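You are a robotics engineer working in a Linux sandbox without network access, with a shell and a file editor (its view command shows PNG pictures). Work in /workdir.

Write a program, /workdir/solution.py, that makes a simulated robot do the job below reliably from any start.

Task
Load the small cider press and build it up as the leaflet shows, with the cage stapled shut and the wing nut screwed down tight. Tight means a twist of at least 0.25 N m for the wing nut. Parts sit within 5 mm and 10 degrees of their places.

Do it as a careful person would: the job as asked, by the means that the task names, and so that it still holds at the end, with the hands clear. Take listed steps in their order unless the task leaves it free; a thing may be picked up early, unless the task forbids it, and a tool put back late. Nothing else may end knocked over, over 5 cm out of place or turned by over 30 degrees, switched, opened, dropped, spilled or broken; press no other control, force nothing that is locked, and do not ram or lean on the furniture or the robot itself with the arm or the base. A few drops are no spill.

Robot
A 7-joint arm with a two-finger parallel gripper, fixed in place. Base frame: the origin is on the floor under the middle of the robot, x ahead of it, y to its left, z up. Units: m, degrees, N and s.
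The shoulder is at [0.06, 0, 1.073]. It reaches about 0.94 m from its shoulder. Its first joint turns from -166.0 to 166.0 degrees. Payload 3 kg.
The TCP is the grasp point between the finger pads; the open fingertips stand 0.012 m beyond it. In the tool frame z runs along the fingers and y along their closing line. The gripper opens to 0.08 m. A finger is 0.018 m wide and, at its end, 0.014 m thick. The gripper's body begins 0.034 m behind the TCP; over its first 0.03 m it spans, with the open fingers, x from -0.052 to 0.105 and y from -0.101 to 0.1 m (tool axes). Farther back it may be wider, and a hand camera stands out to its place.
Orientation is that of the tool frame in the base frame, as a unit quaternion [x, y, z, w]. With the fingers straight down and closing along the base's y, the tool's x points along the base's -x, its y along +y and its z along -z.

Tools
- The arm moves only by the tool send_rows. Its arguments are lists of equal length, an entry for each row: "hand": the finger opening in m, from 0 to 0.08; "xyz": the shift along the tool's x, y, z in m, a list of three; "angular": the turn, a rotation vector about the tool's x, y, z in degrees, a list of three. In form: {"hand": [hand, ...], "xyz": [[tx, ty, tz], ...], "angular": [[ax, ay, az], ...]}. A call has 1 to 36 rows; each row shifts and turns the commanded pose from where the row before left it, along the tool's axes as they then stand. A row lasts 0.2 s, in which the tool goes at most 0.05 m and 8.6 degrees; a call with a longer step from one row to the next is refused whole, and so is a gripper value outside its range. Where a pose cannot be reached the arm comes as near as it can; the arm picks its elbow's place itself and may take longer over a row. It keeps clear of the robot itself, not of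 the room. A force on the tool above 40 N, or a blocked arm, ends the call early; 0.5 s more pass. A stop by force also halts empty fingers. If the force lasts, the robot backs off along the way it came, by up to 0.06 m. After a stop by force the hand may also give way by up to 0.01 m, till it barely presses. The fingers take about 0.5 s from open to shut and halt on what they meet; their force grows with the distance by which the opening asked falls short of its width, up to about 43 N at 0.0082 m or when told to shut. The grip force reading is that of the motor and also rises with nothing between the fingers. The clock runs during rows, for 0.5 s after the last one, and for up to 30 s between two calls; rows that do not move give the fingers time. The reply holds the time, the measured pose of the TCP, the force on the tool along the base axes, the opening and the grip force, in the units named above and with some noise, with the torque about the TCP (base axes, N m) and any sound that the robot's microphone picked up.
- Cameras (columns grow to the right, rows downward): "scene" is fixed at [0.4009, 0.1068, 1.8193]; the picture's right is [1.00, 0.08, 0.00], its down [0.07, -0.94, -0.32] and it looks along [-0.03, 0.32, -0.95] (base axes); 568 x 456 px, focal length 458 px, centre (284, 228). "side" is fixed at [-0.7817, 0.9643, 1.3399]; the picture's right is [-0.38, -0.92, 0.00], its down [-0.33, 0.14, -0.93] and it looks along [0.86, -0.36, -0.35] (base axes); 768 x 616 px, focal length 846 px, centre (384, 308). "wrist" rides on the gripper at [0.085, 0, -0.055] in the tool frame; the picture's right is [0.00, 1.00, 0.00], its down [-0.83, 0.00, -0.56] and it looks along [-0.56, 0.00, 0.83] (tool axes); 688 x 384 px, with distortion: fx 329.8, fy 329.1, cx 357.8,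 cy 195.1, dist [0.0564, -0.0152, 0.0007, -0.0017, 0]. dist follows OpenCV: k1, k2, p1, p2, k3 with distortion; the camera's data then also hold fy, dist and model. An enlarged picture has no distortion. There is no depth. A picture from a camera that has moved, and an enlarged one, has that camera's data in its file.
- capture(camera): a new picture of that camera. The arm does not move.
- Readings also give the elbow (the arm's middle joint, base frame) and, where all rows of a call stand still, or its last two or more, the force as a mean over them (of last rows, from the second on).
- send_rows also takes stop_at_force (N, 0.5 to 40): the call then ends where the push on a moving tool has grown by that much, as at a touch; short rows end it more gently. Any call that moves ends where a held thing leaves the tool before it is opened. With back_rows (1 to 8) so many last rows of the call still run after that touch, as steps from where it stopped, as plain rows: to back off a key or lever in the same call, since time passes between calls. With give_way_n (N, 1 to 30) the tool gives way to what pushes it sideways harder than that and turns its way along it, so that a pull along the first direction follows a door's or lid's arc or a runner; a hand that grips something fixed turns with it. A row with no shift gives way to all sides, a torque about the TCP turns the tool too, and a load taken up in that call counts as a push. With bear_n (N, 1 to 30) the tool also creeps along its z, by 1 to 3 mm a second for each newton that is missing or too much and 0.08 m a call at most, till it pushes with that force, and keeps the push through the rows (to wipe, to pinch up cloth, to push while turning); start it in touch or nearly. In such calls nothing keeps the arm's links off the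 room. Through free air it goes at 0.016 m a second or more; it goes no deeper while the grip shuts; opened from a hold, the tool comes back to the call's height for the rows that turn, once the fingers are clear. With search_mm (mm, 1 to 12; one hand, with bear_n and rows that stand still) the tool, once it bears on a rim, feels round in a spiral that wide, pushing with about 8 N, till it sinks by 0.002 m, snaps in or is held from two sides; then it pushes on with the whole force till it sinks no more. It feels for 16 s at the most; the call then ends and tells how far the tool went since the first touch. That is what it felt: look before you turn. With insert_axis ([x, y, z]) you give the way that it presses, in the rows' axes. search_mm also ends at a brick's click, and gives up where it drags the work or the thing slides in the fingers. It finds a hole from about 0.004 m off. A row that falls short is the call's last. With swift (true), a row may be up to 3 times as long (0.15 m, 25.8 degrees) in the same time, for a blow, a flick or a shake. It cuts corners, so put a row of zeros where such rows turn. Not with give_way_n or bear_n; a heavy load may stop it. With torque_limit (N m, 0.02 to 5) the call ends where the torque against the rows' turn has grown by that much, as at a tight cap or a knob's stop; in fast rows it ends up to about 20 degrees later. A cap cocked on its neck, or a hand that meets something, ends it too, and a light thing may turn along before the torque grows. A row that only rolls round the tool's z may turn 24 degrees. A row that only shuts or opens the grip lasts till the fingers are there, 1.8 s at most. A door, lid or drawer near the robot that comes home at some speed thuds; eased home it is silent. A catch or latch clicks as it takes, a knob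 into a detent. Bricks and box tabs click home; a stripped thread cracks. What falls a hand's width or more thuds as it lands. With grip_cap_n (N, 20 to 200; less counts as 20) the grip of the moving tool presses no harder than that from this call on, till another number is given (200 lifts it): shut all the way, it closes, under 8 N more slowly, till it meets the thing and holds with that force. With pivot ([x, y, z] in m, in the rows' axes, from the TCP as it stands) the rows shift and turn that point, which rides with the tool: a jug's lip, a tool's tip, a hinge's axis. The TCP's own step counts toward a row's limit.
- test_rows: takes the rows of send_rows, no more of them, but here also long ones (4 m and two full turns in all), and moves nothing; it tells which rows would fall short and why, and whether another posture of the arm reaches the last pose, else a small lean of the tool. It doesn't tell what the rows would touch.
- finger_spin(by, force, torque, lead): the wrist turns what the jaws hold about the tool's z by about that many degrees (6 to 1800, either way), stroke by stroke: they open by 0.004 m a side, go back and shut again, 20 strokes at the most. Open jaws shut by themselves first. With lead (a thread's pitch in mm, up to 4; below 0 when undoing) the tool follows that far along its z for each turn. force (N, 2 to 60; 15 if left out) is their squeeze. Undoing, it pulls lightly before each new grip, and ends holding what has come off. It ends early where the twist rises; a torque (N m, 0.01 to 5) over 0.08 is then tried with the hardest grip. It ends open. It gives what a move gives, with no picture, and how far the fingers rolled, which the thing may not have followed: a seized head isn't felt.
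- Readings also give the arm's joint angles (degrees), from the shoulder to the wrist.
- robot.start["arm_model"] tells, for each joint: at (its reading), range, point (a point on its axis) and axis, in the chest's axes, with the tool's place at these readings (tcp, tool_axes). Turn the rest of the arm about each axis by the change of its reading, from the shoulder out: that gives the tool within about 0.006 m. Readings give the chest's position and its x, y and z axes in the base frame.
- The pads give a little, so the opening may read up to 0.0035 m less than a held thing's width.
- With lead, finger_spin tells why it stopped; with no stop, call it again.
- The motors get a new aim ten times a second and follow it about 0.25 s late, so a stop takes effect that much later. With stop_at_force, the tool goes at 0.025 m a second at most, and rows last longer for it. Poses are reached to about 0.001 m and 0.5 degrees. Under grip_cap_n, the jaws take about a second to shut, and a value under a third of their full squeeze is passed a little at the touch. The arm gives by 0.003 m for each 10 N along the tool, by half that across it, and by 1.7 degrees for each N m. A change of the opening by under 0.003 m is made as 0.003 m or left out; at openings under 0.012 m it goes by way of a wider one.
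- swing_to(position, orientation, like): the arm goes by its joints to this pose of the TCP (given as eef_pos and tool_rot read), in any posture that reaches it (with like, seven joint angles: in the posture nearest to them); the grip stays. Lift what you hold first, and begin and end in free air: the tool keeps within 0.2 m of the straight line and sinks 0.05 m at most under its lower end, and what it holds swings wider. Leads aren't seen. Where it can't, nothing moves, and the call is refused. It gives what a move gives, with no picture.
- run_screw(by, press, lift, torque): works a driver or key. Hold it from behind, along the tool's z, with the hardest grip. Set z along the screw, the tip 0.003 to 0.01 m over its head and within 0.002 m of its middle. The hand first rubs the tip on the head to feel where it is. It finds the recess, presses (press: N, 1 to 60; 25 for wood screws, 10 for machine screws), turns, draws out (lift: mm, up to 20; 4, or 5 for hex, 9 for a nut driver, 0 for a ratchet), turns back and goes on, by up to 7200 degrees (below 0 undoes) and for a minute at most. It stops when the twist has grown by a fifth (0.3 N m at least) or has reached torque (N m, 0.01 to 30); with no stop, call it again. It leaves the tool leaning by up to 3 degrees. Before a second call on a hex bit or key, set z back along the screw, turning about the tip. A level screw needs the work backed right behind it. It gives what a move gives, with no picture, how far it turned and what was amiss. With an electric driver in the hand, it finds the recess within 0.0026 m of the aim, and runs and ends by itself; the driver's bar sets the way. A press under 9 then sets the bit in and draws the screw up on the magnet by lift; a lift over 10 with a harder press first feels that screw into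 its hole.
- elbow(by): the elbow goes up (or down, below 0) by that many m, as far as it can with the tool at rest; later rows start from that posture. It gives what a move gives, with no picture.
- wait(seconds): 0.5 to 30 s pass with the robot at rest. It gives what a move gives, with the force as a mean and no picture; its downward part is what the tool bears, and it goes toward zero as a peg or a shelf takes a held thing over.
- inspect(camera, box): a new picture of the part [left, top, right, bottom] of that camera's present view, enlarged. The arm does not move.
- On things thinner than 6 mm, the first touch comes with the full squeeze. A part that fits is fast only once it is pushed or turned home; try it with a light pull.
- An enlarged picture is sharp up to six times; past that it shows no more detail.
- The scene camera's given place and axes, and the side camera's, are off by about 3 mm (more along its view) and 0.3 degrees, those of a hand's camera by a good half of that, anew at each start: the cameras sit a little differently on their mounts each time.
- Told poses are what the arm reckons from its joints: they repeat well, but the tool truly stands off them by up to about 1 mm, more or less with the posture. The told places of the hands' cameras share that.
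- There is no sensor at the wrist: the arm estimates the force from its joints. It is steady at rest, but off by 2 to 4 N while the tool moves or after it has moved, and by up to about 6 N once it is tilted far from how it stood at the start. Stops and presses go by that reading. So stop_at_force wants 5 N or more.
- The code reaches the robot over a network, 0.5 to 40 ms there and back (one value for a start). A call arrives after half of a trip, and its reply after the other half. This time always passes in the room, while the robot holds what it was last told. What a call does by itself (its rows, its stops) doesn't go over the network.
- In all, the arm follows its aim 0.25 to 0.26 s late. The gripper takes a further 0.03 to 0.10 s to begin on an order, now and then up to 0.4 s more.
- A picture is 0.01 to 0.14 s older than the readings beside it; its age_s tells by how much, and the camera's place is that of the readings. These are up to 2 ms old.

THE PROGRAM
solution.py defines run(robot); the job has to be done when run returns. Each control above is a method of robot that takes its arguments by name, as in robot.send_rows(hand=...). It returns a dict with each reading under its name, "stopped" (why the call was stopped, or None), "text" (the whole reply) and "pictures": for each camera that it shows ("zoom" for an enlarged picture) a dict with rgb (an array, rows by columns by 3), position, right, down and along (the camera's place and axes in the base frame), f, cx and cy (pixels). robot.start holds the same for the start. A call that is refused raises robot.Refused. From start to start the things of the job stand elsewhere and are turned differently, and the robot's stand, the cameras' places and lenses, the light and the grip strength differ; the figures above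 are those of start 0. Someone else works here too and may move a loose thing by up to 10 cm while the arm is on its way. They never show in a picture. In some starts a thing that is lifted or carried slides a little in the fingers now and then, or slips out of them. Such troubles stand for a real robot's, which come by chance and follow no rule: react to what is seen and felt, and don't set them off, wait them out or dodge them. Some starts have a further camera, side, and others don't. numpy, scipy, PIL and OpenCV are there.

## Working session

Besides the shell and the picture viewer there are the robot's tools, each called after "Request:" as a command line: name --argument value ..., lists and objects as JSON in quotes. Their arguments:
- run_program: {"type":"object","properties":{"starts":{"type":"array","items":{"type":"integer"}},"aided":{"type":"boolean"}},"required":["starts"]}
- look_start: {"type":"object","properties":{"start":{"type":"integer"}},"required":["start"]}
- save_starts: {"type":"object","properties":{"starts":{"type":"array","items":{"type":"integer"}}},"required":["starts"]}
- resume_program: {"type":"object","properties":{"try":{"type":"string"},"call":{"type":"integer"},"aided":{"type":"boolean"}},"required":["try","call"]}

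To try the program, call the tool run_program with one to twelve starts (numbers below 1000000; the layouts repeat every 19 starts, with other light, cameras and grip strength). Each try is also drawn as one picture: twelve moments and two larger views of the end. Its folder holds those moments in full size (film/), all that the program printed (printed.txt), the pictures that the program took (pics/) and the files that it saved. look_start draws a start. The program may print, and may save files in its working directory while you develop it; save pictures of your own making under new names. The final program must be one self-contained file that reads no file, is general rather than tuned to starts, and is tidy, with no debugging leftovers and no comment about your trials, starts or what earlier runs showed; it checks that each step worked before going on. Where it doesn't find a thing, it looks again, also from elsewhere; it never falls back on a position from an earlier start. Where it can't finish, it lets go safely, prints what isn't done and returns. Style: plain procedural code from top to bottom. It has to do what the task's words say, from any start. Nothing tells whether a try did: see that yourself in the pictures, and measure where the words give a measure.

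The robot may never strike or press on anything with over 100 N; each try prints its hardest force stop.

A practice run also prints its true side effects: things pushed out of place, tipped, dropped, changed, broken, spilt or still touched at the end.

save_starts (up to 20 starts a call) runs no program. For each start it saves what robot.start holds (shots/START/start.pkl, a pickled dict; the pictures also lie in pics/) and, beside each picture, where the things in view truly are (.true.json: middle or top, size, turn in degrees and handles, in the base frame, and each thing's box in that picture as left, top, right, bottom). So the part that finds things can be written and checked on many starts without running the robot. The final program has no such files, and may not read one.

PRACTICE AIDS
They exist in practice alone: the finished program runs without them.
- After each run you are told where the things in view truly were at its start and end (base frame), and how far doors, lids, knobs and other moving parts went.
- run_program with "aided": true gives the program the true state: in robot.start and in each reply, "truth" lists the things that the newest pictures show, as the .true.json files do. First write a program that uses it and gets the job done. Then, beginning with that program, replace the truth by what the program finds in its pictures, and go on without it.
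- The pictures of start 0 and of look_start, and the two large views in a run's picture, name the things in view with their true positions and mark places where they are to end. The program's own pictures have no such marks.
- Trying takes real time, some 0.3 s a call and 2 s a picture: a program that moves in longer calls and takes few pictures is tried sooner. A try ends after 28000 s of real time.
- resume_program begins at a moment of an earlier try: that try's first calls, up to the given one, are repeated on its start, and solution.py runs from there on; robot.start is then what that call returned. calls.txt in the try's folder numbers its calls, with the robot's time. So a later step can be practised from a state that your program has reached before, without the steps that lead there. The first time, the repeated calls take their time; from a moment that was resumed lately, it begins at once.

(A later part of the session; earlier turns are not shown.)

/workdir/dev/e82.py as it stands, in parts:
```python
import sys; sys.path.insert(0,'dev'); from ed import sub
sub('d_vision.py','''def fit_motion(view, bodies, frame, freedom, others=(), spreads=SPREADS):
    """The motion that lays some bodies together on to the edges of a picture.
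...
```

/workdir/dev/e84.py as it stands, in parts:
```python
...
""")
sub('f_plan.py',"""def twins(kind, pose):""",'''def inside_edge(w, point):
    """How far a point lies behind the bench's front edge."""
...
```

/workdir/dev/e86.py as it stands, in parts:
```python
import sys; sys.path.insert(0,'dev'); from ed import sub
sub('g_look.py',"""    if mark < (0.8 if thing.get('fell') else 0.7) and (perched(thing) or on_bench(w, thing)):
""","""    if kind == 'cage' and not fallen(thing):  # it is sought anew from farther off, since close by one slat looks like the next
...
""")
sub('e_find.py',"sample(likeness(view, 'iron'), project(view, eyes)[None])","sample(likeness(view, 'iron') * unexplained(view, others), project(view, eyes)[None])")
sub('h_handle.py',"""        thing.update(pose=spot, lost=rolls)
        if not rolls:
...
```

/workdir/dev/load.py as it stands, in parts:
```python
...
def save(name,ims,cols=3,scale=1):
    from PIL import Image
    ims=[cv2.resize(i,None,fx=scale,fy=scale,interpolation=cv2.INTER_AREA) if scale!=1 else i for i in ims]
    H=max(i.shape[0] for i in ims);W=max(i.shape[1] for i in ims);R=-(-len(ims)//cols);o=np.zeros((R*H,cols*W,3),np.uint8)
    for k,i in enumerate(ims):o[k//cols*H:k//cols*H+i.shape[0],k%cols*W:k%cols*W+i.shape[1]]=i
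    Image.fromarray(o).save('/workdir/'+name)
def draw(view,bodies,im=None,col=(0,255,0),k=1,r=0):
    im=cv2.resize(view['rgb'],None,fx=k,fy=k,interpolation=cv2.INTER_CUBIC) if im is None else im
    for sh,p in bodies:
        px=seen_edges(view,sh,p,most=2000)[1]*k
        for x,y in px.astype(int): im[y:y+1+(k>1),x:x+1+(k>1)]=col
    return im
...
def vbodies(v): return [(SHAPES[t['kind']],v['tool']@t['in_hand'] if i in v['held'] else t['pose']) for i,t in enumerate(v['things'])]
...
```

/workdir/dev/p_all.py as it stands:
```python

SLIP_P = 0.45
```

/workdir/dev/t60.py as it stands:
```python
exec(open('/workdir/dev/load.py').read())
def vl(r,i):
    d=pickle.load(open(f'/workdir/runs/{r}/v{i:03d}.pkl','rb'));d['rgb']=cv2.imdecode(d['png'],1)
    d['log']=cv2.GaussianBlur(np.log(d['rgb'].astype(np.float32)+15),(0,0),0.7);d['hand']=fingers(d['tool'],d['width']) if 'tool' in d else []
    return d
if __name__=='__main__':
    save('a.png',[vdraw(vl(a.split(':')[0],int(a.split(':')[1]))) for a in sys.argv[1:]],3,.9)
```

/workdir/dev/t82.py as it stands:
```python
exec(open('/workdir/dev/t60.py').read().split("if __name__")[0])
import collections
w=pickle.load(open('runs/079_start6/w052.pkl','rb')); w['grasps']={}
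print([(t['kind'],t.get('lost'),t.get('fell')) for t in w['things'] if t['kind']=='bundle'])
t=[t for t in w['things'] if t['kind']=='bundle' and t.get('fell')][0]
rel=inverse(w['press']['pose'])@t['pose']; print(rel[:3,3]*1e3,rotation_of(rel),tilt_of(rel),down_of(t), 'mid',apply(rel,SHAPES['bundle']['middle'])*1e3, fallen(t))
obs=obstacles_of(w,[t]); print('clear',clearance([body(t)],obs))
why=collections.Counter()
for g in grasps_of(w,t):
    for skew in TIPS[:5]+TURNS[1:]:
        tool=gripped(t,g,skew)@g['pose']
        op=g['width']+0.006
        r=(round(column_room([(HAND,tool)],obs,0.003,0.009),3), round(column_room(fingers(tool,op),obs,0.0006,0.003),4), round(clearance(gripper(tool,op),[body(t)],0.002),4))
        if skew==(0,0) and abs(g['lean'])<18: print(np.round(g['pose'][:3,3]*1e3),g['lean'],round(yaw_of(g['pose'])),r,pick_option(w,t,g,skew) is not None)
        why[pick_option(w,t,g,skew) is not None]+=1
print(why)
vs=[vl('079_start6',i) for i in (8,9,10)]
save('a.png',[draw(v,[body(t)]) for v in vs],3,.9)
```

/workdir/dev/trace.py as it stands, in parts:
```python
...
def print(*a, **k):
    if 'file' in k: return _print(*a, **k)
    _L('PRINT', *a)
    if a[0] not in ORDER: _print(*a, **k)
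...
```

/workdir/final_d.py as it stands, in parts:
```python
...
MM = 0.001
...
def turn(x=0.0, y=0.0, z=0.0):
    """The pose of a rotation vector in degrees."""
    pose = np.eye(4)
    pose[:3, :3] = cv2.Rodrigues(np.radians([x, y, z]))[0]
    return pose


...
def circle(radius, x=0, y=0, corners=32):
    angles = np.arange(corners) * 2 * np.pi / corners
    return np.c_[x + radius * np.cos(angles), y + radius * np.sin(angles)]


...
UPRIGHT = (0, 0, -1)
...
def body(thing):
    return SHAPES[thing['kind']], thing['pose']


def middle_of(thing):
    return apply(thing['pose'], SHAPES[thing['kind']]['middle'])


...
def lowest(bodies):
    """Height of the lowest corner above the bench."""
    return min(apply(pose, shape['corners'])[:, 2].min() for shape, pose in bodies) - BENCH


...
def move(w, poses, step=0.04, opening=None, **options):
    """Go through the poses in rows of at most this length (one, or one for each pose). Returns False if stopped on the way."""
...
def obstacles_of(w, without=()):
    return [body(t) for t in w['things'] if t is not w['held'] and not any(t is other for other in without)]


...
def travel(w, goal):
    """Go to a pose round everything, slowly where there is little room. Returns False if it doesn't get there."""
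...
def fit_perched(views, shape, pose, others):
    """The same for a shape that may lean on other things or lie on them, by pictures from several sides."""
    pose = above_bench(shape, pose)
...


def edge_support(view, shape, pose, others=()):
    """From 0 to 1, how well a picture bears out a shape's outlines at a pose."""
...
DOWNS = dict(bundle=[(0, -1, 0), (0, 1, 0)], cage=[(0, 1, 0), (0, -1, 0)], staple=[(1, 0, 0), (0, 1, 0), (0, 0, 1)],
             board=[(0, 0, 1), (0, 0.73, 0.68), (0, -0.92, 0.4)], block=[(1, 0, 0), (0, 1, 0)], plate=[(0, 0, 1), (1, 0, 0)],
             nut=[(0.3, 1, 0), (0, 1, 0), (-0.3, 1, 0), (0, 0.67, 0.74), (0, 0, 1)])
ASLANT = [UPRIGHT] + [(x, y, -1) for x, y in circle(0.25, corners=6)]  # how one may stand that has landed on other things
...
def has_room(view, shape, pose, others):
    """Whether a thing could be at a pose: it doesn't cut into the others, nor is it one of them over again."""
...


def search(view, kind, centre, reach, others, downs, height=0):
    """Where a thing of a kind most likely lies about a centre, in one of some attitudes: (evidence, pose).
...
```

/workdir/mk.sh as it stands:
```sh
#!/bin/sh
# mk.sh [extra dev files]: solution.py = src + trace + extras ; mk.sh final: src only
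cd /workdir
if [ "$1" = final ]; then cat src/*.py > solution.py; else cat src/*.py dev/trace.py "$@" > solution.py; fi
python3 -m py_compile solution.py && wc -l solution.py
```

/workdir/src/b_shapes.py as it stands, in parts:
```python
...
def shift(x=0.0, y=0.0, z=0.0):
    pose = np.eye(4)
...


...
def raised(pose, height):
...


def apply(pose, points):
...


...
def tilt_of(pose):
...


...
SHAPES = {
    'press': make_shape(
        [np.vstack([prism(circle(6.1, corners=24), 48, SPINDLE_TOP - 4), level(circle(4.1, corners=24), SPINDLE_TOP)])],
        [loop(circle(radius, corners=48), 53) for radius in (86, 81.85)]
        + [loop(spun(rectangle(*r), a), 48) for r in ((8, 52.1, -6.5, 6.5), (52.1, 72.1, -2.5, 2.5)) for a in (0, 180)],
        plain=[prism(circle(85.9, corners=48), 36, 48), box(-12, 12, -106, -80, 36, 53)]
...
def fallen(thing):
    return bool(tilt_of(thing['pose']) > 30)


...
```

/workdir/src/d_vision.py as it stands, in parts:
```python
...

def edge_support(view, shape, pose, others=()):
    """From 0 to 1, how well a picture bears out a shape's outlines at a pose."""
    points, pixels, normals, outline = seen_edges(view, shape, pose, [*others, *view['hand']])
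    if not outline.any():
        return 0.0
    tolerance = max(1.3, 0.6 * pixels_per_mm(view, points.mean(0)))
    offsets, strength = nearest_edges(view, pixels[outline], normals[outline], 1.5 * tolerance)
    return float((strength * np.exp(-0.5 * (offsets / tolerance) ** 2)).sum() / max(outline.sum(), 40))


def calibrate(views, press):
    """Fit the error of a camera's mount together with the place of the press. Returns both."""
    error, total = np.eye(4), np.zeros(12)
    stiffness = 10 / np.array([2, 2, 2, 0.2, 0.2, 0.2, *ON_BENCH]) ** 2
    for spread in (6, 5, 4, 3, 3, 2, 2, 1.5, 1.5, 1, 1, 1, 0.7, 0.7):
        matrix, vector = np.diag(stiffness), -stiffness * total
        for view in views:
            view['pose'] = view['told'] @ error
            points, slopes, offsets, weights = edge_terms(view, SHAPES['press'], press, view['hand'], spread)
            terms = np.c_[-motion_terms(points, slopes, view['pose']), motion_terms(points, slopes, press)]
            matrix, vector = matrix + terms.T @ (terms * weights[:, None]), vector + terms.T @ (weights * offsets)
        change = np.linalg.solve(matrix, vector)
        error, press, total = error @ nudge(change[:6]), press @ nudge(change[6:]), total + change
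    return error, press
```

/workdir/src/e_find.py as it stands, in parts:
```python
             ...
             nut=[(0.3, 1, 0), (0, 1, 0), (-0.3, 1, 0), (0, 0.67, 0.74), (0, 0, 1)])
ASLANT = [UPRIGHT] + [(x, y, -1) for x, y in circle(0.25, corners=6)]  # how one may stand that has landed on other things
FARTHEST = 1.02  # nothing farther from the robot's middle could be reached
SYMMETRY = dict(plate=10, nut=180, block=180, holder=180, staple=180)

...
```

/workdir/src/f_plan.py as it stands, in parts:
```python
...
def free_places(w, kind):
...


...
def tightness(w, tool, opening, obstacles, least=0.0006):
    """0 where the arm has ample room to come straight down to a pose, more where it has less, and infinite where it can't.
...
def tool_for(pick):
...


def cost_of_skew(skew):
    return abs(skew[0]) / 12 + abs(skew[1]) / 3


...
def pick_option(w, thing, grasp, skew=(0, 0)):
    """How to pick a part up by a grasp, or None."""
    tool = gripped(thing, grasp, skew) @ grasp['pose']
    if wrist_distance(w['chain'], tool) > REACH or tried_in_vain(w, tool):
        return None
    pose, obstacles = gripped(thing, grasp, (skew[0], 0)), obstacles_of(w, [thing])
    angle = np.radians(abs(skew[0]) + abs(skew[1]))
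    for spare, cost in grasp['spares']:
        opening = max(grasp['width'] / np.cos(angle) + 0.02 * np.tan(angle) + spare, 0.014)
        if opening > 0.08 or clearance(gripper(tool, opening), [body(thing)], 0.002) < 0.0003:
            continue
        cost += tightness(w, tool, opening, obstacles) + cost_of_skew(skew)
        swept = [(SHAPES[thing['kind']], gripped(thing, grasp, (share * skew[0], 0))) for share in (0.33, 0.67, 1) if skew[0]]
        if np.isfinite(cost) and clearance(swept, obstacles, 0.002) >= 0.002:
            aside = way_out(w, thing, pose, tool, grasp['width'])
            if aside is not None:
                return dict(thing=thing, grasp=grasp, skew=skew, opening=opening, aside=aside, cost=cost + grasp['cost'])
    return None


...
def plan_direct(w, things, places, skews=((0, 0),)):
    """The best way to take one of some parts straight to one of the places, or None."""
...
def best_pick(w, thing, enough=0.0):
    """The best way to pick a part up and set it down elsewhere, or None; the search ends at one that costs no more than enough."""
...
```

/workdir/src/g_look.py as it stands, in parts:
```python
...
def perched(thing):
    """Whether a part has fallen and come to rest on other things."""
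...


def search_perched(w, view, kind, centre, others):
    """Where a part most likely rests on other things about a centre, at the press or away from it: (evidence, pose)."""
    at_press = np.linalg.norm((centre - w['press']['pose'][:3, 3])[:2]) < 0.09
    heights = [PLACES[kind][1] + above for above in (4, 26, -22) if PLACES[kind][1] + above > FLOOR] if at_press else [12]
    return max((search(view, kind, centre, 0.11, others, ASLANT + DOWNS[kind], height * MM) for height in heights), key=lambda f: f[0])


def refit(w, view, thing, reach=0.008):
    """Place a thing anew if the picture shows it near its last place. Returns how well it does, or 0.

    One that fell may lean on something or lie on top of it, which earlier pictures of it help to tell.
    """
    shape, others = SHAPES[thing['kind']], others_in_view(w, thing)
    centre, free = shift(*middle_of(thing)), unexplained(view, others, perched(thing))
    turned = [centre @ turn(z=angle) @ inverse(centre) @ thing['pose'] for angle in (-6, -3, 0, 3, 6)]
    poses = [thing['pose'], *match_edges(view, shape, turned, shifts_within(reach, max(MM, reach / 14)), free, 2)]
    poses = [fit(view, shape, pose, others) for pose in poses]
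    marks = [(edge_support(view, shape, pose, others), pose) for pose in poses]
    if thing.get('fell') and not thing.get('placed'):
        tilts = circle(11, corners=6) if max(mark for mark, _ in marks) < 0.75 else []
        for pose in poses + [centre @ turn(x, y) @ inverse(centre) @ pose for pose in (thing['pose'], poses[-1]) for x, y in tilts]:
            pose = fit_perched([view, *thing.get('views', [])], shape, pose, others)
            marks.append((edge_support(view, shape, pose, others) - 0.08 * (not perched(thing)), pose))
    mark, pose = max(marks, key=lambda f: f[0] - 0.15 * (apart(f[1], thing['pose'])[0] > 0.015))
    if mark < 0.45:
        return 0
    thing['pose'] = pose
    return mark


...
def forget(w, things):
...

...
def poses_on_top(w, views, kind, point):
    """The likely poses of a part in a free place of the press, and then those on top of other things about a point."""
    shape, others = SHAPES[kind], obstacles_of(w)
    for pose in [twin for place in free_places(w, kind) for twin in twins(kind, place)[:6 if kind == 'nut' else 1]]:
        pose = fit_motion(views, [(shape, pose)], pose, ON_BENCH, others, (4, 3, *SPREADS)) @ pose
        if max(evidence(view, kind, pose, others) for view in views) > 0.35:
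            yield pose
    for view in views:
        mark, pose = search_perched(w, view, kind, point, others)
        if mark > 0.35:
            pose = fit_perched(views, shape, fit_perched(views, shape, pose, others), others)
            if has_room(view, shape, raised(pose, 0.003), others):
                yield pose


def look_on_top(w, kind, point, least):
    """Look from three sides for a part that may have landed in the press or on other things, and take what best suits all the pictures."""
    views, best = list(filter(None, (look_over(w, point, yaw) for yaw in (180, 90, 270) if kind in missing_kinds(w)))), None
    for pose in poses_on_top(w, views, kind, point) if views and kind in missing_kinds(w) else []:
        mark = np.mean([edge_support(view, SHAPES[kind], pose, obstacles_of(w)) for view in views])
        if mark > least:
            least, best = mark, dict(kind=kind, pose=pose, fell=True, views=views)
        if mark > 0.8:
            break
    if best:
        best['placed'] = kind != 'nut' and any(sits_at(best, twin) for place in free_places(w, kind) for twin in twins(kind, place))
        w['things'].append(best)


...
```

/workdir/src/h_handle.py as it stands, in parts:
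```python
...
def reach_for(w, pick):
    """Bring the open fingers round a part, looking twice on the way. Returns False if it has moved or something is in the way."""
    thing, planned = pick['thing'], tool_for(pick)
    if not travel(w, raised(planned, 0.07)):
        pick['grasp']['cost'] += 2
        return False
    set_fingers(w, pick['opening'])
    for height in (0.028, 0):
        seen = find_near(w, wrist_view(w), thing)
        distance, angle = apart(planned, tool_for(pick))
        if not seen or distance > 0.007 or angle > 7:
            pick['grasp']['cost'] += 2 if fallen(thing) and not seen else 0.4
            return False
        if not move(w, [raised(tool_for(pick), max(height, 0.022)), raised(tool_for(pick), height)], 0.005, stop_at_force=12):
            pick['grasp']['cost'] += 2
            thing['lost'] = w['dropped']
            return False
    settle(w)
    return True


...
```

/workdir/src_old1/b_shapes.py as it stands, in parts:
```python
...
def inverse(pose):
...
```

```bash
cd /workdir && export OMP_NUM_THREADS=1 OPENBLAS_NUM_THREADS=1 && python3 - <<'EOF'
import sys
sys.path.insert(0,'dev'); from ed import sub
sub('b_shapes.py',"return bool(tilt_of(thing['pose']) > 30)","return bool(tilt_of(thing['pose']) > 48)")
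sub('f_plan.py','''def cost_of_skew(skew):''','''def off_part(tool, thing, grasp, height):
    """The tool at a height on its way down to a grasp. Where a part stands aslant, the last of that way follows its axis."""
    along = 0 if grasp['pinch'] else min(height, 0.028)
    return shift(*along * thing['pose'][:3, 2]) @ raised(tool, height - along)


def cost_of_skew(skew):''')
sub('f_plan.py','''        cost += tightness(w, tool, opening, obstacles) + cost_of_skew(skew)
''','''        heights = (0, 0.028) if tilt_of(thing['pose']) > 10 and not grasp['pinch'] else [0]
        cost += max(tightness(w, off_part(tool, thing, grasp, height), opening, obstacles) for height in heights) + cost_of_skew(skew)
''')
sub('h_handle.py','''    thing, planned = pick['thing'], tool_for(pick)
    if not travel(w, raised(planned, 0.07)):
        pick['grasp']['cost'] += 2
''','''    thing, grasp, planned = pick['thing'], pick['grasp'], tool_for(pick)
    if not travel(w, off_part(planned, thing, grasp, 0.07)):
        grasp['cost'] += 2
''')
sub('h_handle.py','''            pick['grasp']['cost'] += 2 if fallen(thing) and not seen else 0.4
            return False
        if not move(w, [raised(tool_for(pick), max(height, 0.022)), raised(tool_for(pick), height)], 0.005, stop_at_force=12):
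            pick['grasp']['cost'] += 2
''','''            grasp['cost'] += 2 if fallen(thing) and not seen else 0.4
            return False
        if not move(w, [off_part(tool_for(pick), thing, grasp, h) for h in (max(height, 0.022), height)], 0.005, stop_at_force=12):
            grasp['cost'] += 2
''')
EOF
cat >> dev/t82.py <<'EOF'
import time; t0=time.time()
t['lost']=False
p=plan_direct(w,[t],free_places(w,'bundle')); print('direct',p and (p['cost'],p['grasp']['lean'],p['opening'],p['aside']),time.time()-t0)
p=best_pick(w,t,1.5); print('pick',p and (p['cost'],p['grasp']['lean'],p['skew'],p['opening'],p['aside']),time.time()-t0)
EOF
python3 dev/t82.py
cat > dev/t83.py <<'EOF'
exec(open('/workdir/dev/t60.py').read().split("if __name__")[0])
import time
vs=[vl('079_start1',i) for i in (31,32,33)]
others=vbodies(vs[0]); print([t['kind'] for t in vs[0]['things']])
c=np.array([.414,.283,.795]); sh=SHAPES['cage']
n=48; h=np.linspace(-1,1,n); a=2.39996*np.arange(n)
downs=list(np.c_[np.sqrt(1-h**2)[:,None]*np.c_[np.cos(a),np.sin(a)],h])
ims=[]
for v in vs:
    for name,ds in (('old',ASLANT+DOWNS['cage']),('all',downs)):
        t0=time.time(); mk,p=search(v,'cage',c+[.02,.02,0],.11,others,ds,.004)
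        if p is None: print(name,'none'); continue
        p=fit_perched(vs,sh,fit_perched(vs,sh,p,others),others)
        print(name,'%.2f'%mk,[round(edge_support(u,sh,p,others),2) for u in vs],np.round(-p[2,:3],2),np.round(apply(p,sh['middle']),3),'%.0fs'%(time.time()-t0))
    ims.append(draw(v,[(sh,p)]))
save('a.png',ims,3,.9)
EOF
python3 dev/t83.py
```

```text
[('bundle', None, False), ('bundle', True, True)]
[-17.04815698 -24.82439972  38.78665394] [  8.41423773  42.89697958 153.01377269] 31.347367962046157 [-0.00234339 -0.52020498 -0.85403822] mid [-20.7845863  -34.4749099   81.38837632] False
clear -0.0030967280843583467
[ 0. 31. 52.] 0 0 (np.float64(-0.028), np.float64(-0.0072), 0.002) False
[ 0. 31. 52.] 0 180 (np.float64(-0.028), np.float64(-0.0072), 0.002) False
[ 0. 31. 52.] 9 0 (np.float64(-0.028), np.float64(-0.0072), 0.002) False
[ 0. 31. 52.] 9 180 (np.float64(-0.016), np.float64(-0.0072), 0.002) False
[ 0. 31. 52.] 17 0 (np.float64(-0.017), np.float64(-0.0071), 0.002) False
[ 0. 31. 52.] 17 180 (np.float64(-0.005), np.float64(-0.0072), 0.002) False
[ 0. 31. 52.] -9 0 (np.float64(-0.016), np.float64(-0.0072), 0.002) False
[ 0. 31. 52.] -9 180 (np.float64(-0.028), np.float64(-0.0072), 0.002) False
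[-19.  30.  56.] 0 0 (np.float64(-0.022), np.float64(-0.0026), 0.002) False
[-19.  30.  56.] 0 180 (np.float64(-0.022), np.float64(-0.0026), 0.002) False
[19. 30. 56.] 0 0 (np.float64(-0.01), 0.003, 0.002) False
[19. 30. 56.] 0 180 (np.float64(-0.01), 0.003, 0.002) False
[ 0. 31. 52.] -17 0 (np.float64(-0.005), np.float64(-0.0072), 0.002) False
[ 0. 31. 52.] -17 180 (np.float64(-0.017), np.float64(-0.0071), 0.002) False
[-19.  30.  56.] 9 0 (np.float64(-0.009), np.float64(-0.0039), 0.002) False
[-19.  30.  56.] 9 180 (np.float64(-0.027), np.float64(-0.0032), 0.002) False
[19. 30. 56.] 9 0 (np.float64(-0.023), 0.003, 0.002) False
[19. 30. 56.] 9 180 (np.float64(0.003), 0.003, 0.002) True
[-19.  30.  56.] 17 0 (np.float64(0.002), np.float64(-0.0051), 0.002) False
[-19.  30.  56.] 17 180 (np.float64(-0.023), np.float64(-0.0038), 0.002) False
[19. 30. 56.] 17 0 (np.float64(-0.027), 0.003, 0.002) False
[19. 30. 56.] 17 180 (np.float64(0.008), 0.003, 0.002) True
[-19.  30.  56.] -9 0 (np.float64(-0.027), np.float64(-0.0032), 0.002) False
[-19.  30.  56.] -9 180 (np.float64(-0.009), np.float64(-0.0039), 0.002) False
[19. 30. 56.] -9 0 (np.float64(-0.011), 0.003, 0.002) False
[19. 30. 56.] -9 180 (np.float64(-0.023), 0.003, 0.002) False
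[-19.  30.  56.] -17 0 (np.float64(-0.023), np.float64(-0.0038), 0.002) False
[-19.  30.  56.] -17 180 (np.float64(-0.008), np.float64(-0.0051), 0.002) False
[19. 30. 56.] -17 0 (np.float64(-0.011), 0.003, 0.002) False
[19. 30. 56.] -17 180 (np.float64(-0.027), 0.003, 0.002) False
Counter({False: 1003, True: 11})
direct (np.float64(2.298335404118571), 17, np.float64(0.059), array([0., 0., 0.])) 1.2207534313201904
pick (np.float64(1.2035574752046916), 17, (0, 0), np.float64(0.059), array([0., 0., 0.])) 1.5612783432006836
['press', 'leaflet', 'plate', 'holder', 'board', 'board', 'cage', 'block', 'block', 'nut', 'bundle', 'staple', 'staple', 'bundle']
old 0.34 [0.6, 0.34, 0.42] [-0.02 -0.28 -0.96] [0.422 0.282 0.801] 28s
all 0.50 [0.56, 0.49, 0.47] [ 0.04 -0.5  -0.87] [0.409 0.276 0.797] 117s
old 0.42 [0.52, 0.45, 0.46] [ 0.11 -0.25 -0.96] [0.411 0.283 0.806] 29s
all 0.44 [0.57, 0.55, 0.54] [ 0.03 -0.46 -0.89] [0.412 0.282 0.796] 116s
old 0.27 [0.39, 0.35, 0.44] [ 0.02  0.07 -1.  ] [0.381 0.273 0.792] 28s
all 0.47 [0.58, 0.51, 0.54] [ 0.03 -0.46 -0.89] [0.412 0.282 0.796] 119s
```

View /workdir/a.png

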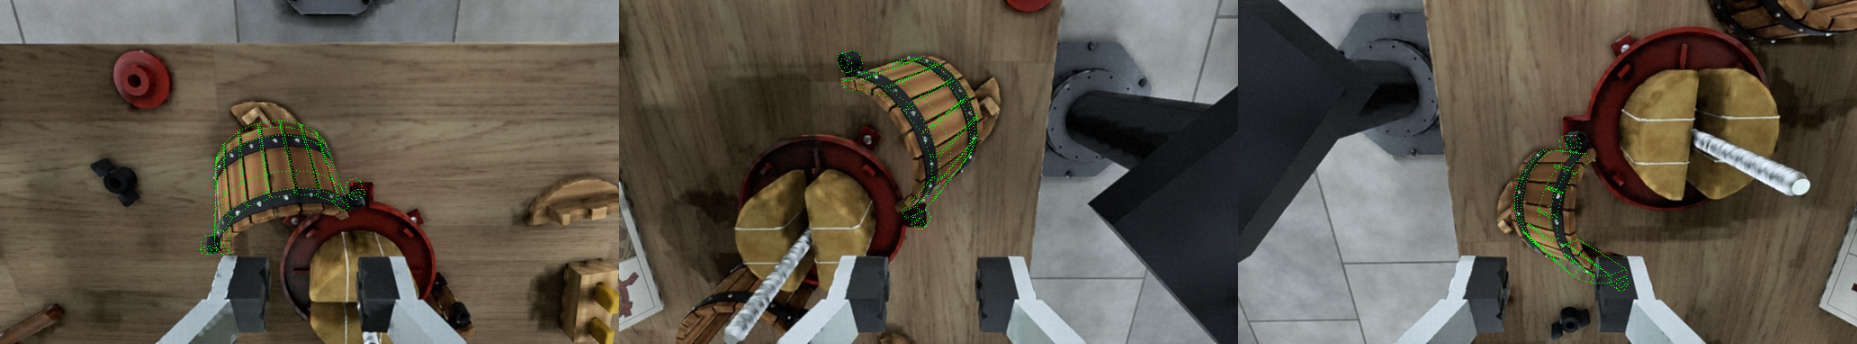

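```bash
cd /workdir && export OMP_NUM_THREADS=1 OPENBLAS_NUM_THREADS=1 && cat > dev/t84.py <<'EOF'
exec(open('/workdir/dev/t60.py').read().split("if __name__")[0])
import time
vs=[vl('079_start1',i) for i in (31,32,33)]
others=vbodies(vs[0])
c=np.array([.414,.283,.795]); sh=SHAPES['cage']
def tipped_about(pose,shape,angle):
    centre=shift(*apply(pose,shape['middle']))
    return [centre@turn(x,y)@inverse(centre)@pose for x,y in circle(angle,corners=6)]
def climb(views,shape,pose,others):
    best=0,pose
    for _ in range(3):
        poses=[fit_perched(views,shape,p,others) for p in [best[1]]+tipped_about(best[1],shape,11)]
        new=max(((np.mean([edge_support(v,shape,p,others) for v in views]),p) for p in poses),key=lambda f:f[0])
        print('   ',round(new[0],2),np.round(-new[1][2,:3],2))
        if new[0]<best[0]+.02: break
        best=new
    return best
ims=[]
for v in vs:
    for name,ds,hh in (('old',ASLANT+DOWNS['cage'],.012),('ring2',[(x,y,-1) for x,y in circle(.6,corners=8)],.004)):
        t0=time.time(); mk,p=search(v,'cage',c+[.02,.02,0],.11,others,ds,hh)
        if p is None: print(name,'none'); continue
        t1=time.time(); m2,p=climb(vs,sh,p,others)
        print(name,'%.2f'%mk,[round(edge_support(u,sh,p,others),2) for u in vs],np.round(-p[2,:3],2),np.round(apply(p,sh['middle']),3),has_room(v,sh,raised(p,.003),others),'%.0fs %.0fs'%(t1-t0,time.time()-t1))
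    ims.append(draw(v,[(sh,p)]))
pickle.dump(p,open('dev/leancage.pkl','wb'))
save('a.png',ims,3,.9)
EOF
python3 dev/t84.py;  grep -v '  \. ' runs/079_start1/log.txt | cut -c1-160 | grep -n -A14 'LAB drop cage' | head -40; ls runs/079_start1/w*.pkl | tr '\n' ' '
```

```text
    0.44 [ 0.35 -0.22 -0.91]
    0.44 [ 0.36 -0.22 -0.91]
old 0.43 [0.45, 0.38, 0.48] [ 0.35 -0.22 -0.91] [0.393 0.284 0.811] True 28s 3s
    0.56 [-0.04 -0.65 -0.76]
    0.77 [ 0.   -0.68 -0.73]
    0.78 [ 0.   -0.68 -0.73]
ring2 0.56 [0.77, 0.79, 0.75] [ 0.   -0.68 -0.73] [0.413 0.283 0.794] True 26s 4s
    0.38 [-0.29 -0.27 -0.92]
    0.38 [-0.27 -0.26 -0.93]
old 0.31 [0.34, 0.43, 0.37] [-0.29 -0.27 -0.92] [0.413 0.249 0.811] True 28s 2s
    0.75 [ 0.01 -0.67 -0.74]
    0.78 [ 0.   -0.68 -0.73]
    0.78 [ 0.   -0.68 -0.73]
ring2 0.57 [0.78, 0.8, 0.76] [ 0.   -0.68 -0.73] [0.414 0.283 0.794] True 25s 4s
    0.42 [-0.   -1.   -0.03]
    0.43 [-0.17 -0.98 -0.14]
old 0.30 [0.4, 0.37, 0.51] [-0.   -1.   -0.03] [0.413 0.286 0.782] True 27s 3s
    0.78 [ 0.   -0.68 -0.73]
    0.78 [ 0.   -0.68 -0.73]
ring2 0.45 [0.77, 0.8, 0.76] [ 0.   -0.68 -0.73] [0.413 0.283 0.794] True 25s 3s
53:[119 348s] LAB drop cage row 13 of 21 from press 135 height 101
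54-[121 349s] travel failed [ 19.1  -0.5   7.9 145.7  57.1  64.9  37.6] [  2.9 -71.5 -64.2] [-2.2  0.1  2. ]
55-[121 349s] lower False calls 3
56-[122 350s] == look round ['cage'] t 229.4
57-[125 355s] refit v31 board 0.55 [-4.7  4.8 -0. ] [0.  0.  6.2]
58-[125 374s] found v31 []
59-[127 387s] refit v32 board 0.56 [-3.2 -4.5  0. ] [ 0.   0.  -7.1]
60-[127 406s] found v32 []
61-[129 420s] refit v33 board 0.56 [ 0.6  1.3 -0. ] [ 0.  -0.   1.8]
62-[129 448s] found v33 []
63-[143 502s] found v34 []
64-[150 566s] found v35 []
65-[152 607s] found v36 []
66-[154 652s] found v37 []
67-[156 689s] found v38 []
runs/079_start1/w024.pkl runs/079_start1/w045.pkl runs/079_start1/w059.pkl runs/079_start1/w070.pkl runs/079_start1/w089.pkl runs/079_start1/w107.pkl runs/079_start1/w122.pkl 
```

```bash
cd /workdir && export OMP_NUM_THREADS=1 OPENBLAS_NUM_THREADS=1 && python3 - <<'EOF'
import sys
sys.path.insert(0,'dev'); from ed import sub
sub('e_find.py',"""ASLANT = [UPRIGHT] + [(x, y, -1) for x, y in circle(0.25, corners=6)]  # how one may stand that has landed on other things
""","""ASLANT = [UPRIGHT] + [(x, y, -1) for x, y in circle(0.25, corners=6)]  # how one may stand that has landed on other things
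LEANING = [(x, y, -1) for x, y in circle(0.65, corners=8)]  # or against them
""")
sub('d_vision.py','''def edge_support(view, shape, pose, others=()):''','''def tipped(shape, pose):
    """A pose tipped a little to all sides, about the shape's middle."""
    centre = shift(*apply(pose, shape['middle']))
    return [centre @ turn(x, y) @ inverse(centre) @ pose for x, y in circle(11, corners=6)]


def edge_support(view, shape, pose, others=()):''')
sub('d_vision.py','''def calibrate(views, press):''','''def mean_support(views, shape, pose, others):
    return np.mean([edge_support(view, shape, pose, others) for view in views])


def calibrate(views, press):''')
sub('g_look.py','''def search_perched(w, view, kind, centre, others):''','''def search_perched(w, view, kind, centre, others, leaning=False):''')
sub('g_look.py','''    return max((search(view, kind, centre, 0.11, others, ASLANT + DOWNS[kind], height * MM) for height in heights), key=lambda f: f[0])
''','''    downs, lower_by = (LEANING, 8) if leaning else (ASLANT + DOWNS[kind], 0)
    return max((search(view, kind, centre, 0.11, others, downs, (height - lower_by) * MM) for height in heights), key=lambda f: f[0])
''')
sub('g_look.py','''        tilts = circle(11, corners=6) if max(mark for mark, _ in marks) < 0.75 else []
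        for pose in poses + [centre @ turn(x, y) @ inverse(centre) @ pose for pose in (thing['pose'], poses[-1]) for x, y in tilts]:
''','''        if max(mark for mark, _ in marks) < 0.75:
            poses += tipped(shape, thing['pose']) + tipped(shape, poses[-1])
        for pose in poses:
''')
sub('g_look.py','''    for view in views:
        mark, pose = search_perched(w, view, kind, point, others)
        if mark > 0.35:
            pose = fit_perched(views, shape, fit_perched(views, shape, pose, others), others)
            if has_room''','''    for leaning, view in product((False, True), views):
        mark, pose = search_perched(w, view, kind, point, others, leaning)
        if mark > 0.35:
            for _ in range(2):
                poses = [fit_perched(views, shape, start, others) for start in [pose, *tipped(shape, pose)]]
                pose = max(poses, key=lambda pose: mean_support(views, shape, pose, others))
            if has_room''')
sub('g_look.py','''        mark = np.mean([edge_support(view, SHAPES[kind], pose, obstacles_of(w)) for view in views])
''','''        mark = mean_support(views, SHAPES[kind], pose, obstacles_of(w))
''')
sub('g_look.py','''        if mark > 0.8:
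            break
    if best:''','''        if mark > 0.76:
            break
    if best:''')
EOF
cat > dev/t85.py <<'EOF'
exec(open('/workdir/dev/t60.py').read().split("if __name__")[0])
import time
w=pickle.load(open('runs/079_start1/w122.pkl','rb')); w['grasps']={}
lost=[t for t in w['things'] if t.get('lost')]; print([(t['kind'],np.round(middle_of(t),3)) for t in lost]); forget(w,lost)
vs=[vl('079_start1',i) for i in (31,32,33)]; sh=SHAPES['cage']; t0=time.time()
for p in poses_on_top(w,vs,'cage',middle_of(lost[0])):
    m=mean_support(vs,sh,p,obstacles_of(w)); print('%.2f'%m,np.round(-p[2,:3],2),'%.0fs'%(time.time()-t0))
    if m>.76: break
t=dict(kind='cage',pose=p,fell=True,views=vs); w['things'].append(t); print(perched(t),fallen(t),lowest([body(t)]))
p=plan_direct(w,[t],free_places(w,'cage')); print('direct',p and (p['cost'],p['grasp']['lean'],p['opening'],p['aside']),time.time()-t0)
p=best_pick(w,t,1.5); print('pick',p and (p['cost'],p['grasp']['lean'],p['skew'],p['opening'],p['aside']),time.time()-t0)
EOF
python3 dev/t85.py
```

```text
[('cage', array([0.375, 0.31 , 0.786]))]
0.48 [-0.17 -0.45 -0.88] 30s
0.43 [-0.21 -0.38 -0.9 ] 113s
0.78 [ 0.   -0.68 -0.73] 128s
False False 0.0
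direct (np.float64(2.014041095452641), -45, np.float64(0.023), array([0., 0., 0.])) 129.13089036941528
pick (np.float64(1.3106706031754218), -24, (0, 0), np.float64(0.023), array([0., 0., 0.])) 129.8964593410492
```

```bash
cd /workdir && ./mk.sh dev/p_all.py dev/x_slip.py
```

```text
2437 solution.py
```

Request:
run_program --starts '[1,6,14,2,3,4,5,7]' --aided false

```text
start 1: the program ran to its end; ended at 1540 s after 774 calls; force stops 0; side effects: none; picture: runs/081_start1/film.png
truly, at the start (base frame, m): pulp bundle middle [0.225, 0.404, 0.771], turned -103.0 degrees; cage half middle [0.422, 0.578, 0.786], turned -115.0 degrees; cage staple middle [0.242, 0.671, 0.767], turned -34.0 degrees; half-moon board middle [0.19, 0.557, 0.758], turned 147.0 degrees; press block middle [0.024, 0.582, 0.75], turned -25.0 degrees; pulp bundle middle [0.622, 0.013, 0.771], turned 94.0 degrees; cage half middle [0.638, 0.357, 0.786], turned 105.0 degrees; cage staple middle [0.274, 0.717, 0.767], turned -34.0 degrees; half-moon board middle [0.383, 0.268, 0.758], turned 79.0 degrees; press block middle [0.818, 0.196, 0.75], turned 74.0 degrees; pressure plate middle [0.438, 0.121, 0.75], turned 20.0 degrees; wing nut middle [0.546, 0.167, 0.755], turned 75.0 degrees
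truly, at the end (base frame, m): pulp bundle middle [0.446, 0.447, 0.815], turned 135.0 degrees; cage half middle [0.448, 0.45, 0.83], turned -45.0 degrees; cage staple middle [0.37, 0.478, 0.871], turned -45.0 degrees; half-moon board middle [0.402, 0.401, 0.864], turned 135.0 degrees; press block middle [0.436, 0.411, 0.888], turned 139.0 degrees; pulp bundle middle [0.403, 0.403, 0.815], turned 136.0 degrees; cage half middle [0.399, 0.399, 0.83], turned 135.0 degrees; cage staple middle [0.478, 0.371, 0.871], turned -44.0 degrees; half-moon board middle [0.444, 0.451, 0.864], turned -40.0 degrees; press block middle [0.41, 0.439, 0.888], turned 138.0 degrees; pressure plate middle [0.424, 0.425, 0.908], turned 26.0 degrees; wing nut middle [0.424, 0.424, 0.944], turned 75.0 degrees; staple block middle [0.258, 0.694, 0.753], turned -34.0 degrees
The press is built up and the wing nut is tight.

start 6: the program ran to its end; ended at 947 s after 553 calls; force stops 0; side effects: none; picture: runs/081_start6/film.png
truly, at the start (base frame, m): pulp bundle middle [0.218, 0.456, 0.771], turned 129.0 degrees; cage half middle [0.345, 0.686, 0.786], turned 149.0 degrees; cage staple middle [-0.001, 0.723, 0.767], turned -49.0 degrees; half-moon board middle [0.217, 0.636, 0.758], turned 117.0 degrees; press block middle [0.358, 0.808, 0.75], turned 32.0 degrees; pulp bundle middle [0.43, 0.258, 0.771], turned -36.0 degrees; cage half middle [0.6, 0.467, 0.786], turned 132.0 degrees; cage staple middle [0.041, 0.76, 0.767], turned -49.0 degrees; half-moon board middle [0.481, 0.384, 0.758], turned 15.0 degrees; press block middle [0.675, 0.131, 0.75], turned -145.0 degrees; pressure plate middle [0.539, 0.193, 0.75], turned -136.0 degrees; wing nut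 middle [0.67, 0.37, 0.755], turned -142.0 degrees
truly, at the end (base frame, m): pulp bundle middle [0.367, 0.509, 0.815], turned 135.0 degrees; cage half middle [0.414, 0.555, 0.83], turned -44.0 degrees; cage staple middle [0.335, 0.583, 0.871], turned 135.0 degrees; half-moon board middle [0.368, 0.507, 0.864], turned 136.0 degrees; press block middle [0.375, 0.545, 0.888], turned -43.0 degrees; pulp bundle middle [0.412, 0.551, 0.815], turned -45.0 degrees; cage half middle [0.364, 0.505, 0.83], turned 136.0 degrees; cage staple middle [0.444, 0.476, 0.871], turned -45.0 degrees; half-moon board middle [0.412, 0.554, 0.864], turned -45.0 degrees; press block middle [0.403, 0.517, 0.888], turned -44.0 degrees; pressure plate middle [0.39, 0.531, 0.908], turned -31.0 degrees; wing nut middle [0.389, 0.53, 0.944], turned -134.0 degrees
The press is built up and the wing nut is tight.

start 14: the program ran to its end; ended at 991 s after 585 calls; force stops 0; side effects: tp board1 was dropped, not set down; tp nut was dropped, not set down; tp staple0 was dropped, not set down; picture: runs/081_start14/film.png
truly, at the start (base frame, m): pulp bundle middle [0.225, 0.594, 0.771], turned 52.0 degrees; cage half middle [0.226, 0.738, 0.786], turned -151.0 degrees; cage staple middle [0.091, 0.584, 0.767], turned -36.0 degrees; half-moon board middle [0.0, 0.734, 0.758], turned -7.0 degrees; press block middle [0.212, 0.48, 0.75], turned 114.0 degrees; pulp bundle middle [0.372, 0.34, 0.771], turned -3.0 degrees; cage half middle [0.532, 0.478, 0.786], turned -137.0 degrees; cage staple middle [0.124, 0.63, 0.767], turned -36.0 degrees; half-moon board middle [0.591, 0.309, 0.758], turned -91.0 degrees; press block middle [0.704, 0.363, 0.75], turned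 -117.0 degrees; pressure plate middle [0.576, 0.1, 0.75], turned -116.0 degrees; wing nut middle [0.651, 0.477, 0.755], turned -159.0 degrees
truly, at the end (base frame, m): pulp bundle middle [0.367, 0.509, 0.815], turned 135.0 degrees; cage half middle [0.364, 0.506, 0.83], turned 135.0 degrees; cage staple middle [0.442, 0.477, 0.871], turned 134.0 degrees; half-moon board middle [0.412, 0.554, 0.864], turned -45.0 degrees; press block middle [0.377, 0.544, 0.888], turned 137.0 degrees; pulp bundle middle [0.411, 0.553, 0.815], turned -44.0 degrees; cage half middle [0.414, 0.555, 0.83], turned -45.0 degrees; cage staple middle [0.336, 0.584, 0.871], turned 132.0 degrees; half-moon board middle [0.367, 0.508, 0.864], turned 135.0 degrees; press block middle [0.403, 0.517, 0.888], turned -44.0 degrees; pressure plate middle [0.388, 0.531, 0.908], turned -109.0 degrees; wing nut middle [0.389, 0.53, 0.944], turned -44.0 degrees; leaflet middle [0.575, 0.765, 0.873], turned -42.0 degrees
The press is built up and the wing nut is tight.

start 2: the program ran to its end; ended at 848 s after 502 calls; force stops 0; side effects: tp nut was dropped, not set down; tp board1 was dropped, not set down; tp staple1 was dropped, not set down; picture: runs/081_start2/film.png
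truly, at the start (base frame, m): pulp bundle middle [0.92, 0.022, 0.771], turned -30.0 degrees; cage half middle [0.729, -0.381, 0.786], turned -39.0 degrees; cage staple middle [0.847, -0.078, 0.767], turned -136.0 degrees; half-moon board middle [0.691, -0.155, 0.758], turned -2.0 degrees; press block middle [0.755, -0.026, 0.75], turned 40.0 degrees; pulp bundle middle [0.338, -0.57, 0.771], turned 134.0 degrees; cage half middle [0.565, -0.533, 0.786], turned -31.0 degrees; cage staple middle [0.886, -0.118, 0.767], turned -136.0 degrees; half-moon board middle [0.414, -0.446, 0.758], turned -4.0 degrees; press block middle [0.428, -0.205, 0.75], turned 117.0 degrees; pressure plate middle [0.207, -0.603, 0.75], turned 154.0 degrees; wing nut middle [0.395, -0.317, 0.755], turned -174.0 degrees
truly, at the end (base frame, m): pulp bundle middle [0.588, -0.375, 0.815], turned -135.0 degrees; cage half middle [0.59, -0.379, 0.83], turned -135.0 degrees; cage staple middle [0.512, -0.407, 0.871], turned -135.0 degrees; half-moon board middle [0.543, -0.332, 0.864], turned 45.0 degrees; press block middle [0.553, -0.368, 0.888], turned 45.0 degrees; pulp bundle middle [0.544, -0.332, 0.815], turned 45.0 degrees; cage half middle [0.54, -0.329, 0.83], turned 45.0 degrees; cage staple middle [0.619, -0.3, 0.871], turned -135.0 degrees; half-moon board middle [0.588, -0.377, 0.864], turned -135.0 degrees; press block middle [0.579, -0.341, 0.888], turned -135.0 degrees; pressure plate middle [0.566, -0.353, 0.908], turned -178.0 degrees; wing nut middle [0.566, -0.354, 0.944], turned -15.0 degrees
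The press is built up and the wing nut is tight.

start 3: the program ran to its end; ended at 823 s after 507 calls; force stops 0; side effects: none; picture: runs/081_start3/film.png
truly, at the start (base frame, m): pulp bundle middle [0.399, 0.218, 0.771], turned -14.0 degrees; cage half middle [0.47, 0.591, 0.786], turned 173.0 degrees; cage staple middle [0.22, 0.505, 0.767], turned -32.0 degrees; half-moon board middle [0.355, 0.74, 0.758], turned -59.0 degrees; press block middle [0.116, 0.565, 0.75], turned 39.0 degrees; pulp bundle middle [0.607, 0.145, 0.771], turned -115.0 degrees; cage half middle [0.762, 0.279, 0.786], turned -123.0 degrees; cage staple middle [0.25, 0.552, 0.767], turned -32.0 degrees; half-moon board middle [0.627, 0.447, 0.758], turned -2.0 degrees; press block middle [0.57, 0.274, 0.75], turned -169.0 degrees; pressure plate middle [0.795, 0.136, 0.75], turned 83.0 degrees; wing nut middle [0.66, 0.049, 0.755], turned -6.0 degrees; staple block middle [0.235, 0.529, 0.753], turned -32.0 degrees
truly, at the end (base frame, m): pulp bundle middle [0.48, 0.409, 0.815], turned -45.0 degrees; cage half middle [0.434, 0.365, 0.83], turned 134.0 degrees; cage staple middle [0.405, 0.443, 0.871], turned -40.0 degrees; half-moon board middle [0.481, 0.412, 0.864], turned -45.0 degrees; press block middle [0.446, 0.403, 0.888], turned -44.0 degrees; pulp bundle middle [0.438, 0.367, 0.815], turned 135.0 degrees; cage half middle [0.483, 0.414, 0.83], turned -45.0 degrees; cage staple middle [0.511, 0.336, 0.871], turned -43.0 degrees; half-moon board middle [0.436, 0.366, 0.864], turned 135.0 degrees; press block middle [0.473, 0.376, 0.888], turned 137.0 degrees; pressure plate middle [0.461, 0.39, 0.908], turned 101.0 degrees; wing nut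 middle [0.46, 0.389, 0.944], turned 15.0 degrees; staple block middle [0.235, 0.529, 0.753], turned -32.0 degrees
The press is built up and the wing nut is tight.

start 4: the program ran to its end; ended at 817 s after 484 calls; force stops 0; side effects: none; picture: runs/081_start4/film.png
truly, at the start (base frame, m): pulp bundle middle [0.036, 0.595, 0.771], turned 132.0 degrees; cage half middle [0.337, 0.651, 0.786], turned 148.0 degrees; cage staple middle [0.163, 0.577, 0.767], turned -25.0 degrees; half-moon board middle [0.449, 0.558, 0.758], turned 62.0 degrees; press block middle [0.209, 0.454, 0.75], turned -78.0 degrees; pulp bundle middle [0.328, 0.292, 0.771], turned 115.0 degrees; cage half middle [0.596, 0.353, 0.786], turned 127.0 degrees; cage staple middle [0.187, 0.628, 0.767], turned -25.0 degrees; half-moon board middle [0.639, 0.017, 0.758], turned -154.0 degrees; press block middle [0.481, 0.167, 0.75], turned 177.0 degrees; pressure plate middle [0.748, 0.075, 0.75], turned 44.0 degrees; wing nut middle [0.713, 0.234, 0.755], turned 108.0 degrees
truly, at the end (base frame, m): pulp bundle middle [0.403, 0.403, 0.815], turned 136.0 degrees; cage half middle [0.399, 0.4, 0.83], turned 134.0 degrees; cage staple middle [0.37, 0.478, 0.871], turned -45.0 degrees; half-moon board middle [0.446, 0.448, 0.864], turned -45.0 degrees; press block middle [0.411, 0.44, 0.888], turned -46.0 degrees; pulp bundle middle [0.446, 0.447, 0.815], turned 135.0 degrees; cage half middle [0.449, 0.449, 0.83], turned -45.0 degrees; cage staple middle [0.478, 0.37, 0.871], turned -46.0 degrees; half-moon board middle [0.401, 0.404, 0.864], turned 135.0 degrees; press block middle [0.438, 0.413, 0.888], turned 135.0 degrees; pressure plate middle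 [0.424, 0.425, 0.908], turned 50.0 degrees; wing nut middle [0.424, 0.424, 0.944], turned 135.0 degrees; staple block middle [0.176, 0.602, 0.753], turned -25.0 degrees; leaflet middle [0.624, 0.7, 0.873], turned -44.0 degrees
The press is built up and the wing nut is tight.

start 5: the program ran to its end; ended at 632 s after 403 calls; force stops 0; side effects: none; picture: runs/081_start5/film.png
truly, at the start (base frame, m): pulp bundle middle [0.146, 0.365, 0.771], turned 172.0 degrees; cage half middle [0.075, 0.587, 0.786], turned 30.0 degrees; cage staple middle [-0.133, 0.478, 0.767], turned 2.0 degrees; half-moon board middle [0.252, 0.677, 0.758], turned 32.0 degrees; press block middle [0.021, 0.447, 0.75], turned -140.0 degrees; pulp bundle middle [0.61, 0.338, 0.771], turned 4.0 degrees; cage half middle [0.421, 0.592, 0.786], turned 17.0 degrees; cage staple middle [-0.135, 0.534, 0.767], turned 2.0 degrees; half-moon board middle [0.479, 0.479, 0.758], turned 164.0 degrees; press block middle [0.408, 0.359, 0.75], turned 18.0 degrees; pressure plate middle [0.676, 0.618, 0.75], turned 118.0 degrees; wing nut middle [0.608, 0.471, 0.755], turned -45.0 degrees
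truly, at the end (base frame, m): pulp bundle middle [0.25, 0.469, 0.815], turned 179.0 degrees; cage half middle [0.25, 0.536, 0.83], turned 1.0 degrees; cage staple middle [0.175, 0.5, 0.871], turned 0.0 degrees; half-moon board middle [0.251, 0.532, 0.864], turned 0.0 degrees; press block middle [0.231, 0.5, 0.888], turned 179.0 degrees; pulp bundle middle [0.251, 0.531, 0.815], turned -2.0 degrees; cage half middle [0.251, 0.466, 0.83], turned -179.0 degrees; cage staple middle [0.326, 0.502, 0.871], turned 1.0 degrees; half-moon board middle [0.251, 0.469, 0.864], turned -180.0 degrees; press block middle [0.27, 0.502, 0.888], turned 0.0 degrees; pressure plate middle [0.251, 0.501, 0.908], turned 118.0 degrees; wing nut middle [0.25, 0.5, 0.944], turned -2.0 degrees
The press is built up and the wing nut is tight.

start 7: the program ran to its end; ended at 1886 s after 1131 calls; force stops 1, the hardest at 40 N; side effects: tp board1 was dropped, not set down; tp staple0 was dropped, not set down; tp staple1 was dropped, not set down; picture: runs/081_start7/film.png
truly, at the start (base frame, m): pulp bundle middle [0.293, 0.429, 0.771], turned 150.0 degrees; cage half middle [0.554, 0.575, 0.786], turned -47.0 degrees; cage staple middle [0.284, 0.623, 0.767], turned -10.0 degrees; half-moon board middle [0.189, 0.746, 0.758], turned -117.0 degrees; press block middle [0.082, 0.637, 0.75], turned -128.0 degrees; pulp bundle middle [0.519, 0.189, 0.771], turned 124.0 degrees; cage half middle [0.662, 0.385, 0.786], turned -37.0 degrees; cage staple middle [0.294, 0.678, 0.767], turned -10.0 degrees; half-moon board middle [0.574, 0.307, 0.758], turned -77.0 degrees; press block middle [0.378, 0.309, 0.75], turned 46.0 degrees; pressure plate middle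 [0.764, 0.18, 0.75], turned 123.0 degrees; wing nut middle [0.689, 0.498, 0.755], turned -24.0 degrees; staple block middle [0.289, 0.651, 0.753], turned -10.0 degrees
truly, at the end (base frame, m): pulp bundle middle [0.481, 0.481, 0.815], turned -45.0 degrees; cage half middle [0.484, 0.484, 0.83], turned -44.0 degrees; cage staple middle [0.405, 0.512, 0.871], turned -44.0 degrees; half-moon board middle [0.438, 0.437, 0.864], turned 135.0 degrees; press block middle [0.165, 0.61, 0.749], turned -177.0 degrees; pulp bundle middle [0.438, 0.438, 0.815], turned 135.0 degrees; cage half middle [0.435, 0.433, 0.83], turned 136.0 degrees; cage staple middle [0.514, 0.406, 0.871], turned -45.0 degrees; half-moon board middle [0.483, 0.482, 0.864], turned -45.0 degrees; press block middle [0.378, 0.309, 0.75], turned 46.0 degrees; pressure plate middle [0.764, 0.18, 0.75], turned 123.0 degrees; wing nut middle [0.682, 0.501, 0.755], turned 61.0 degrees; staple block middle [0.289, 0.651, 0.753], turned -10.0 degrees
Not done: a block is not in its place. Still to be fitted: block, plate, nut.
```

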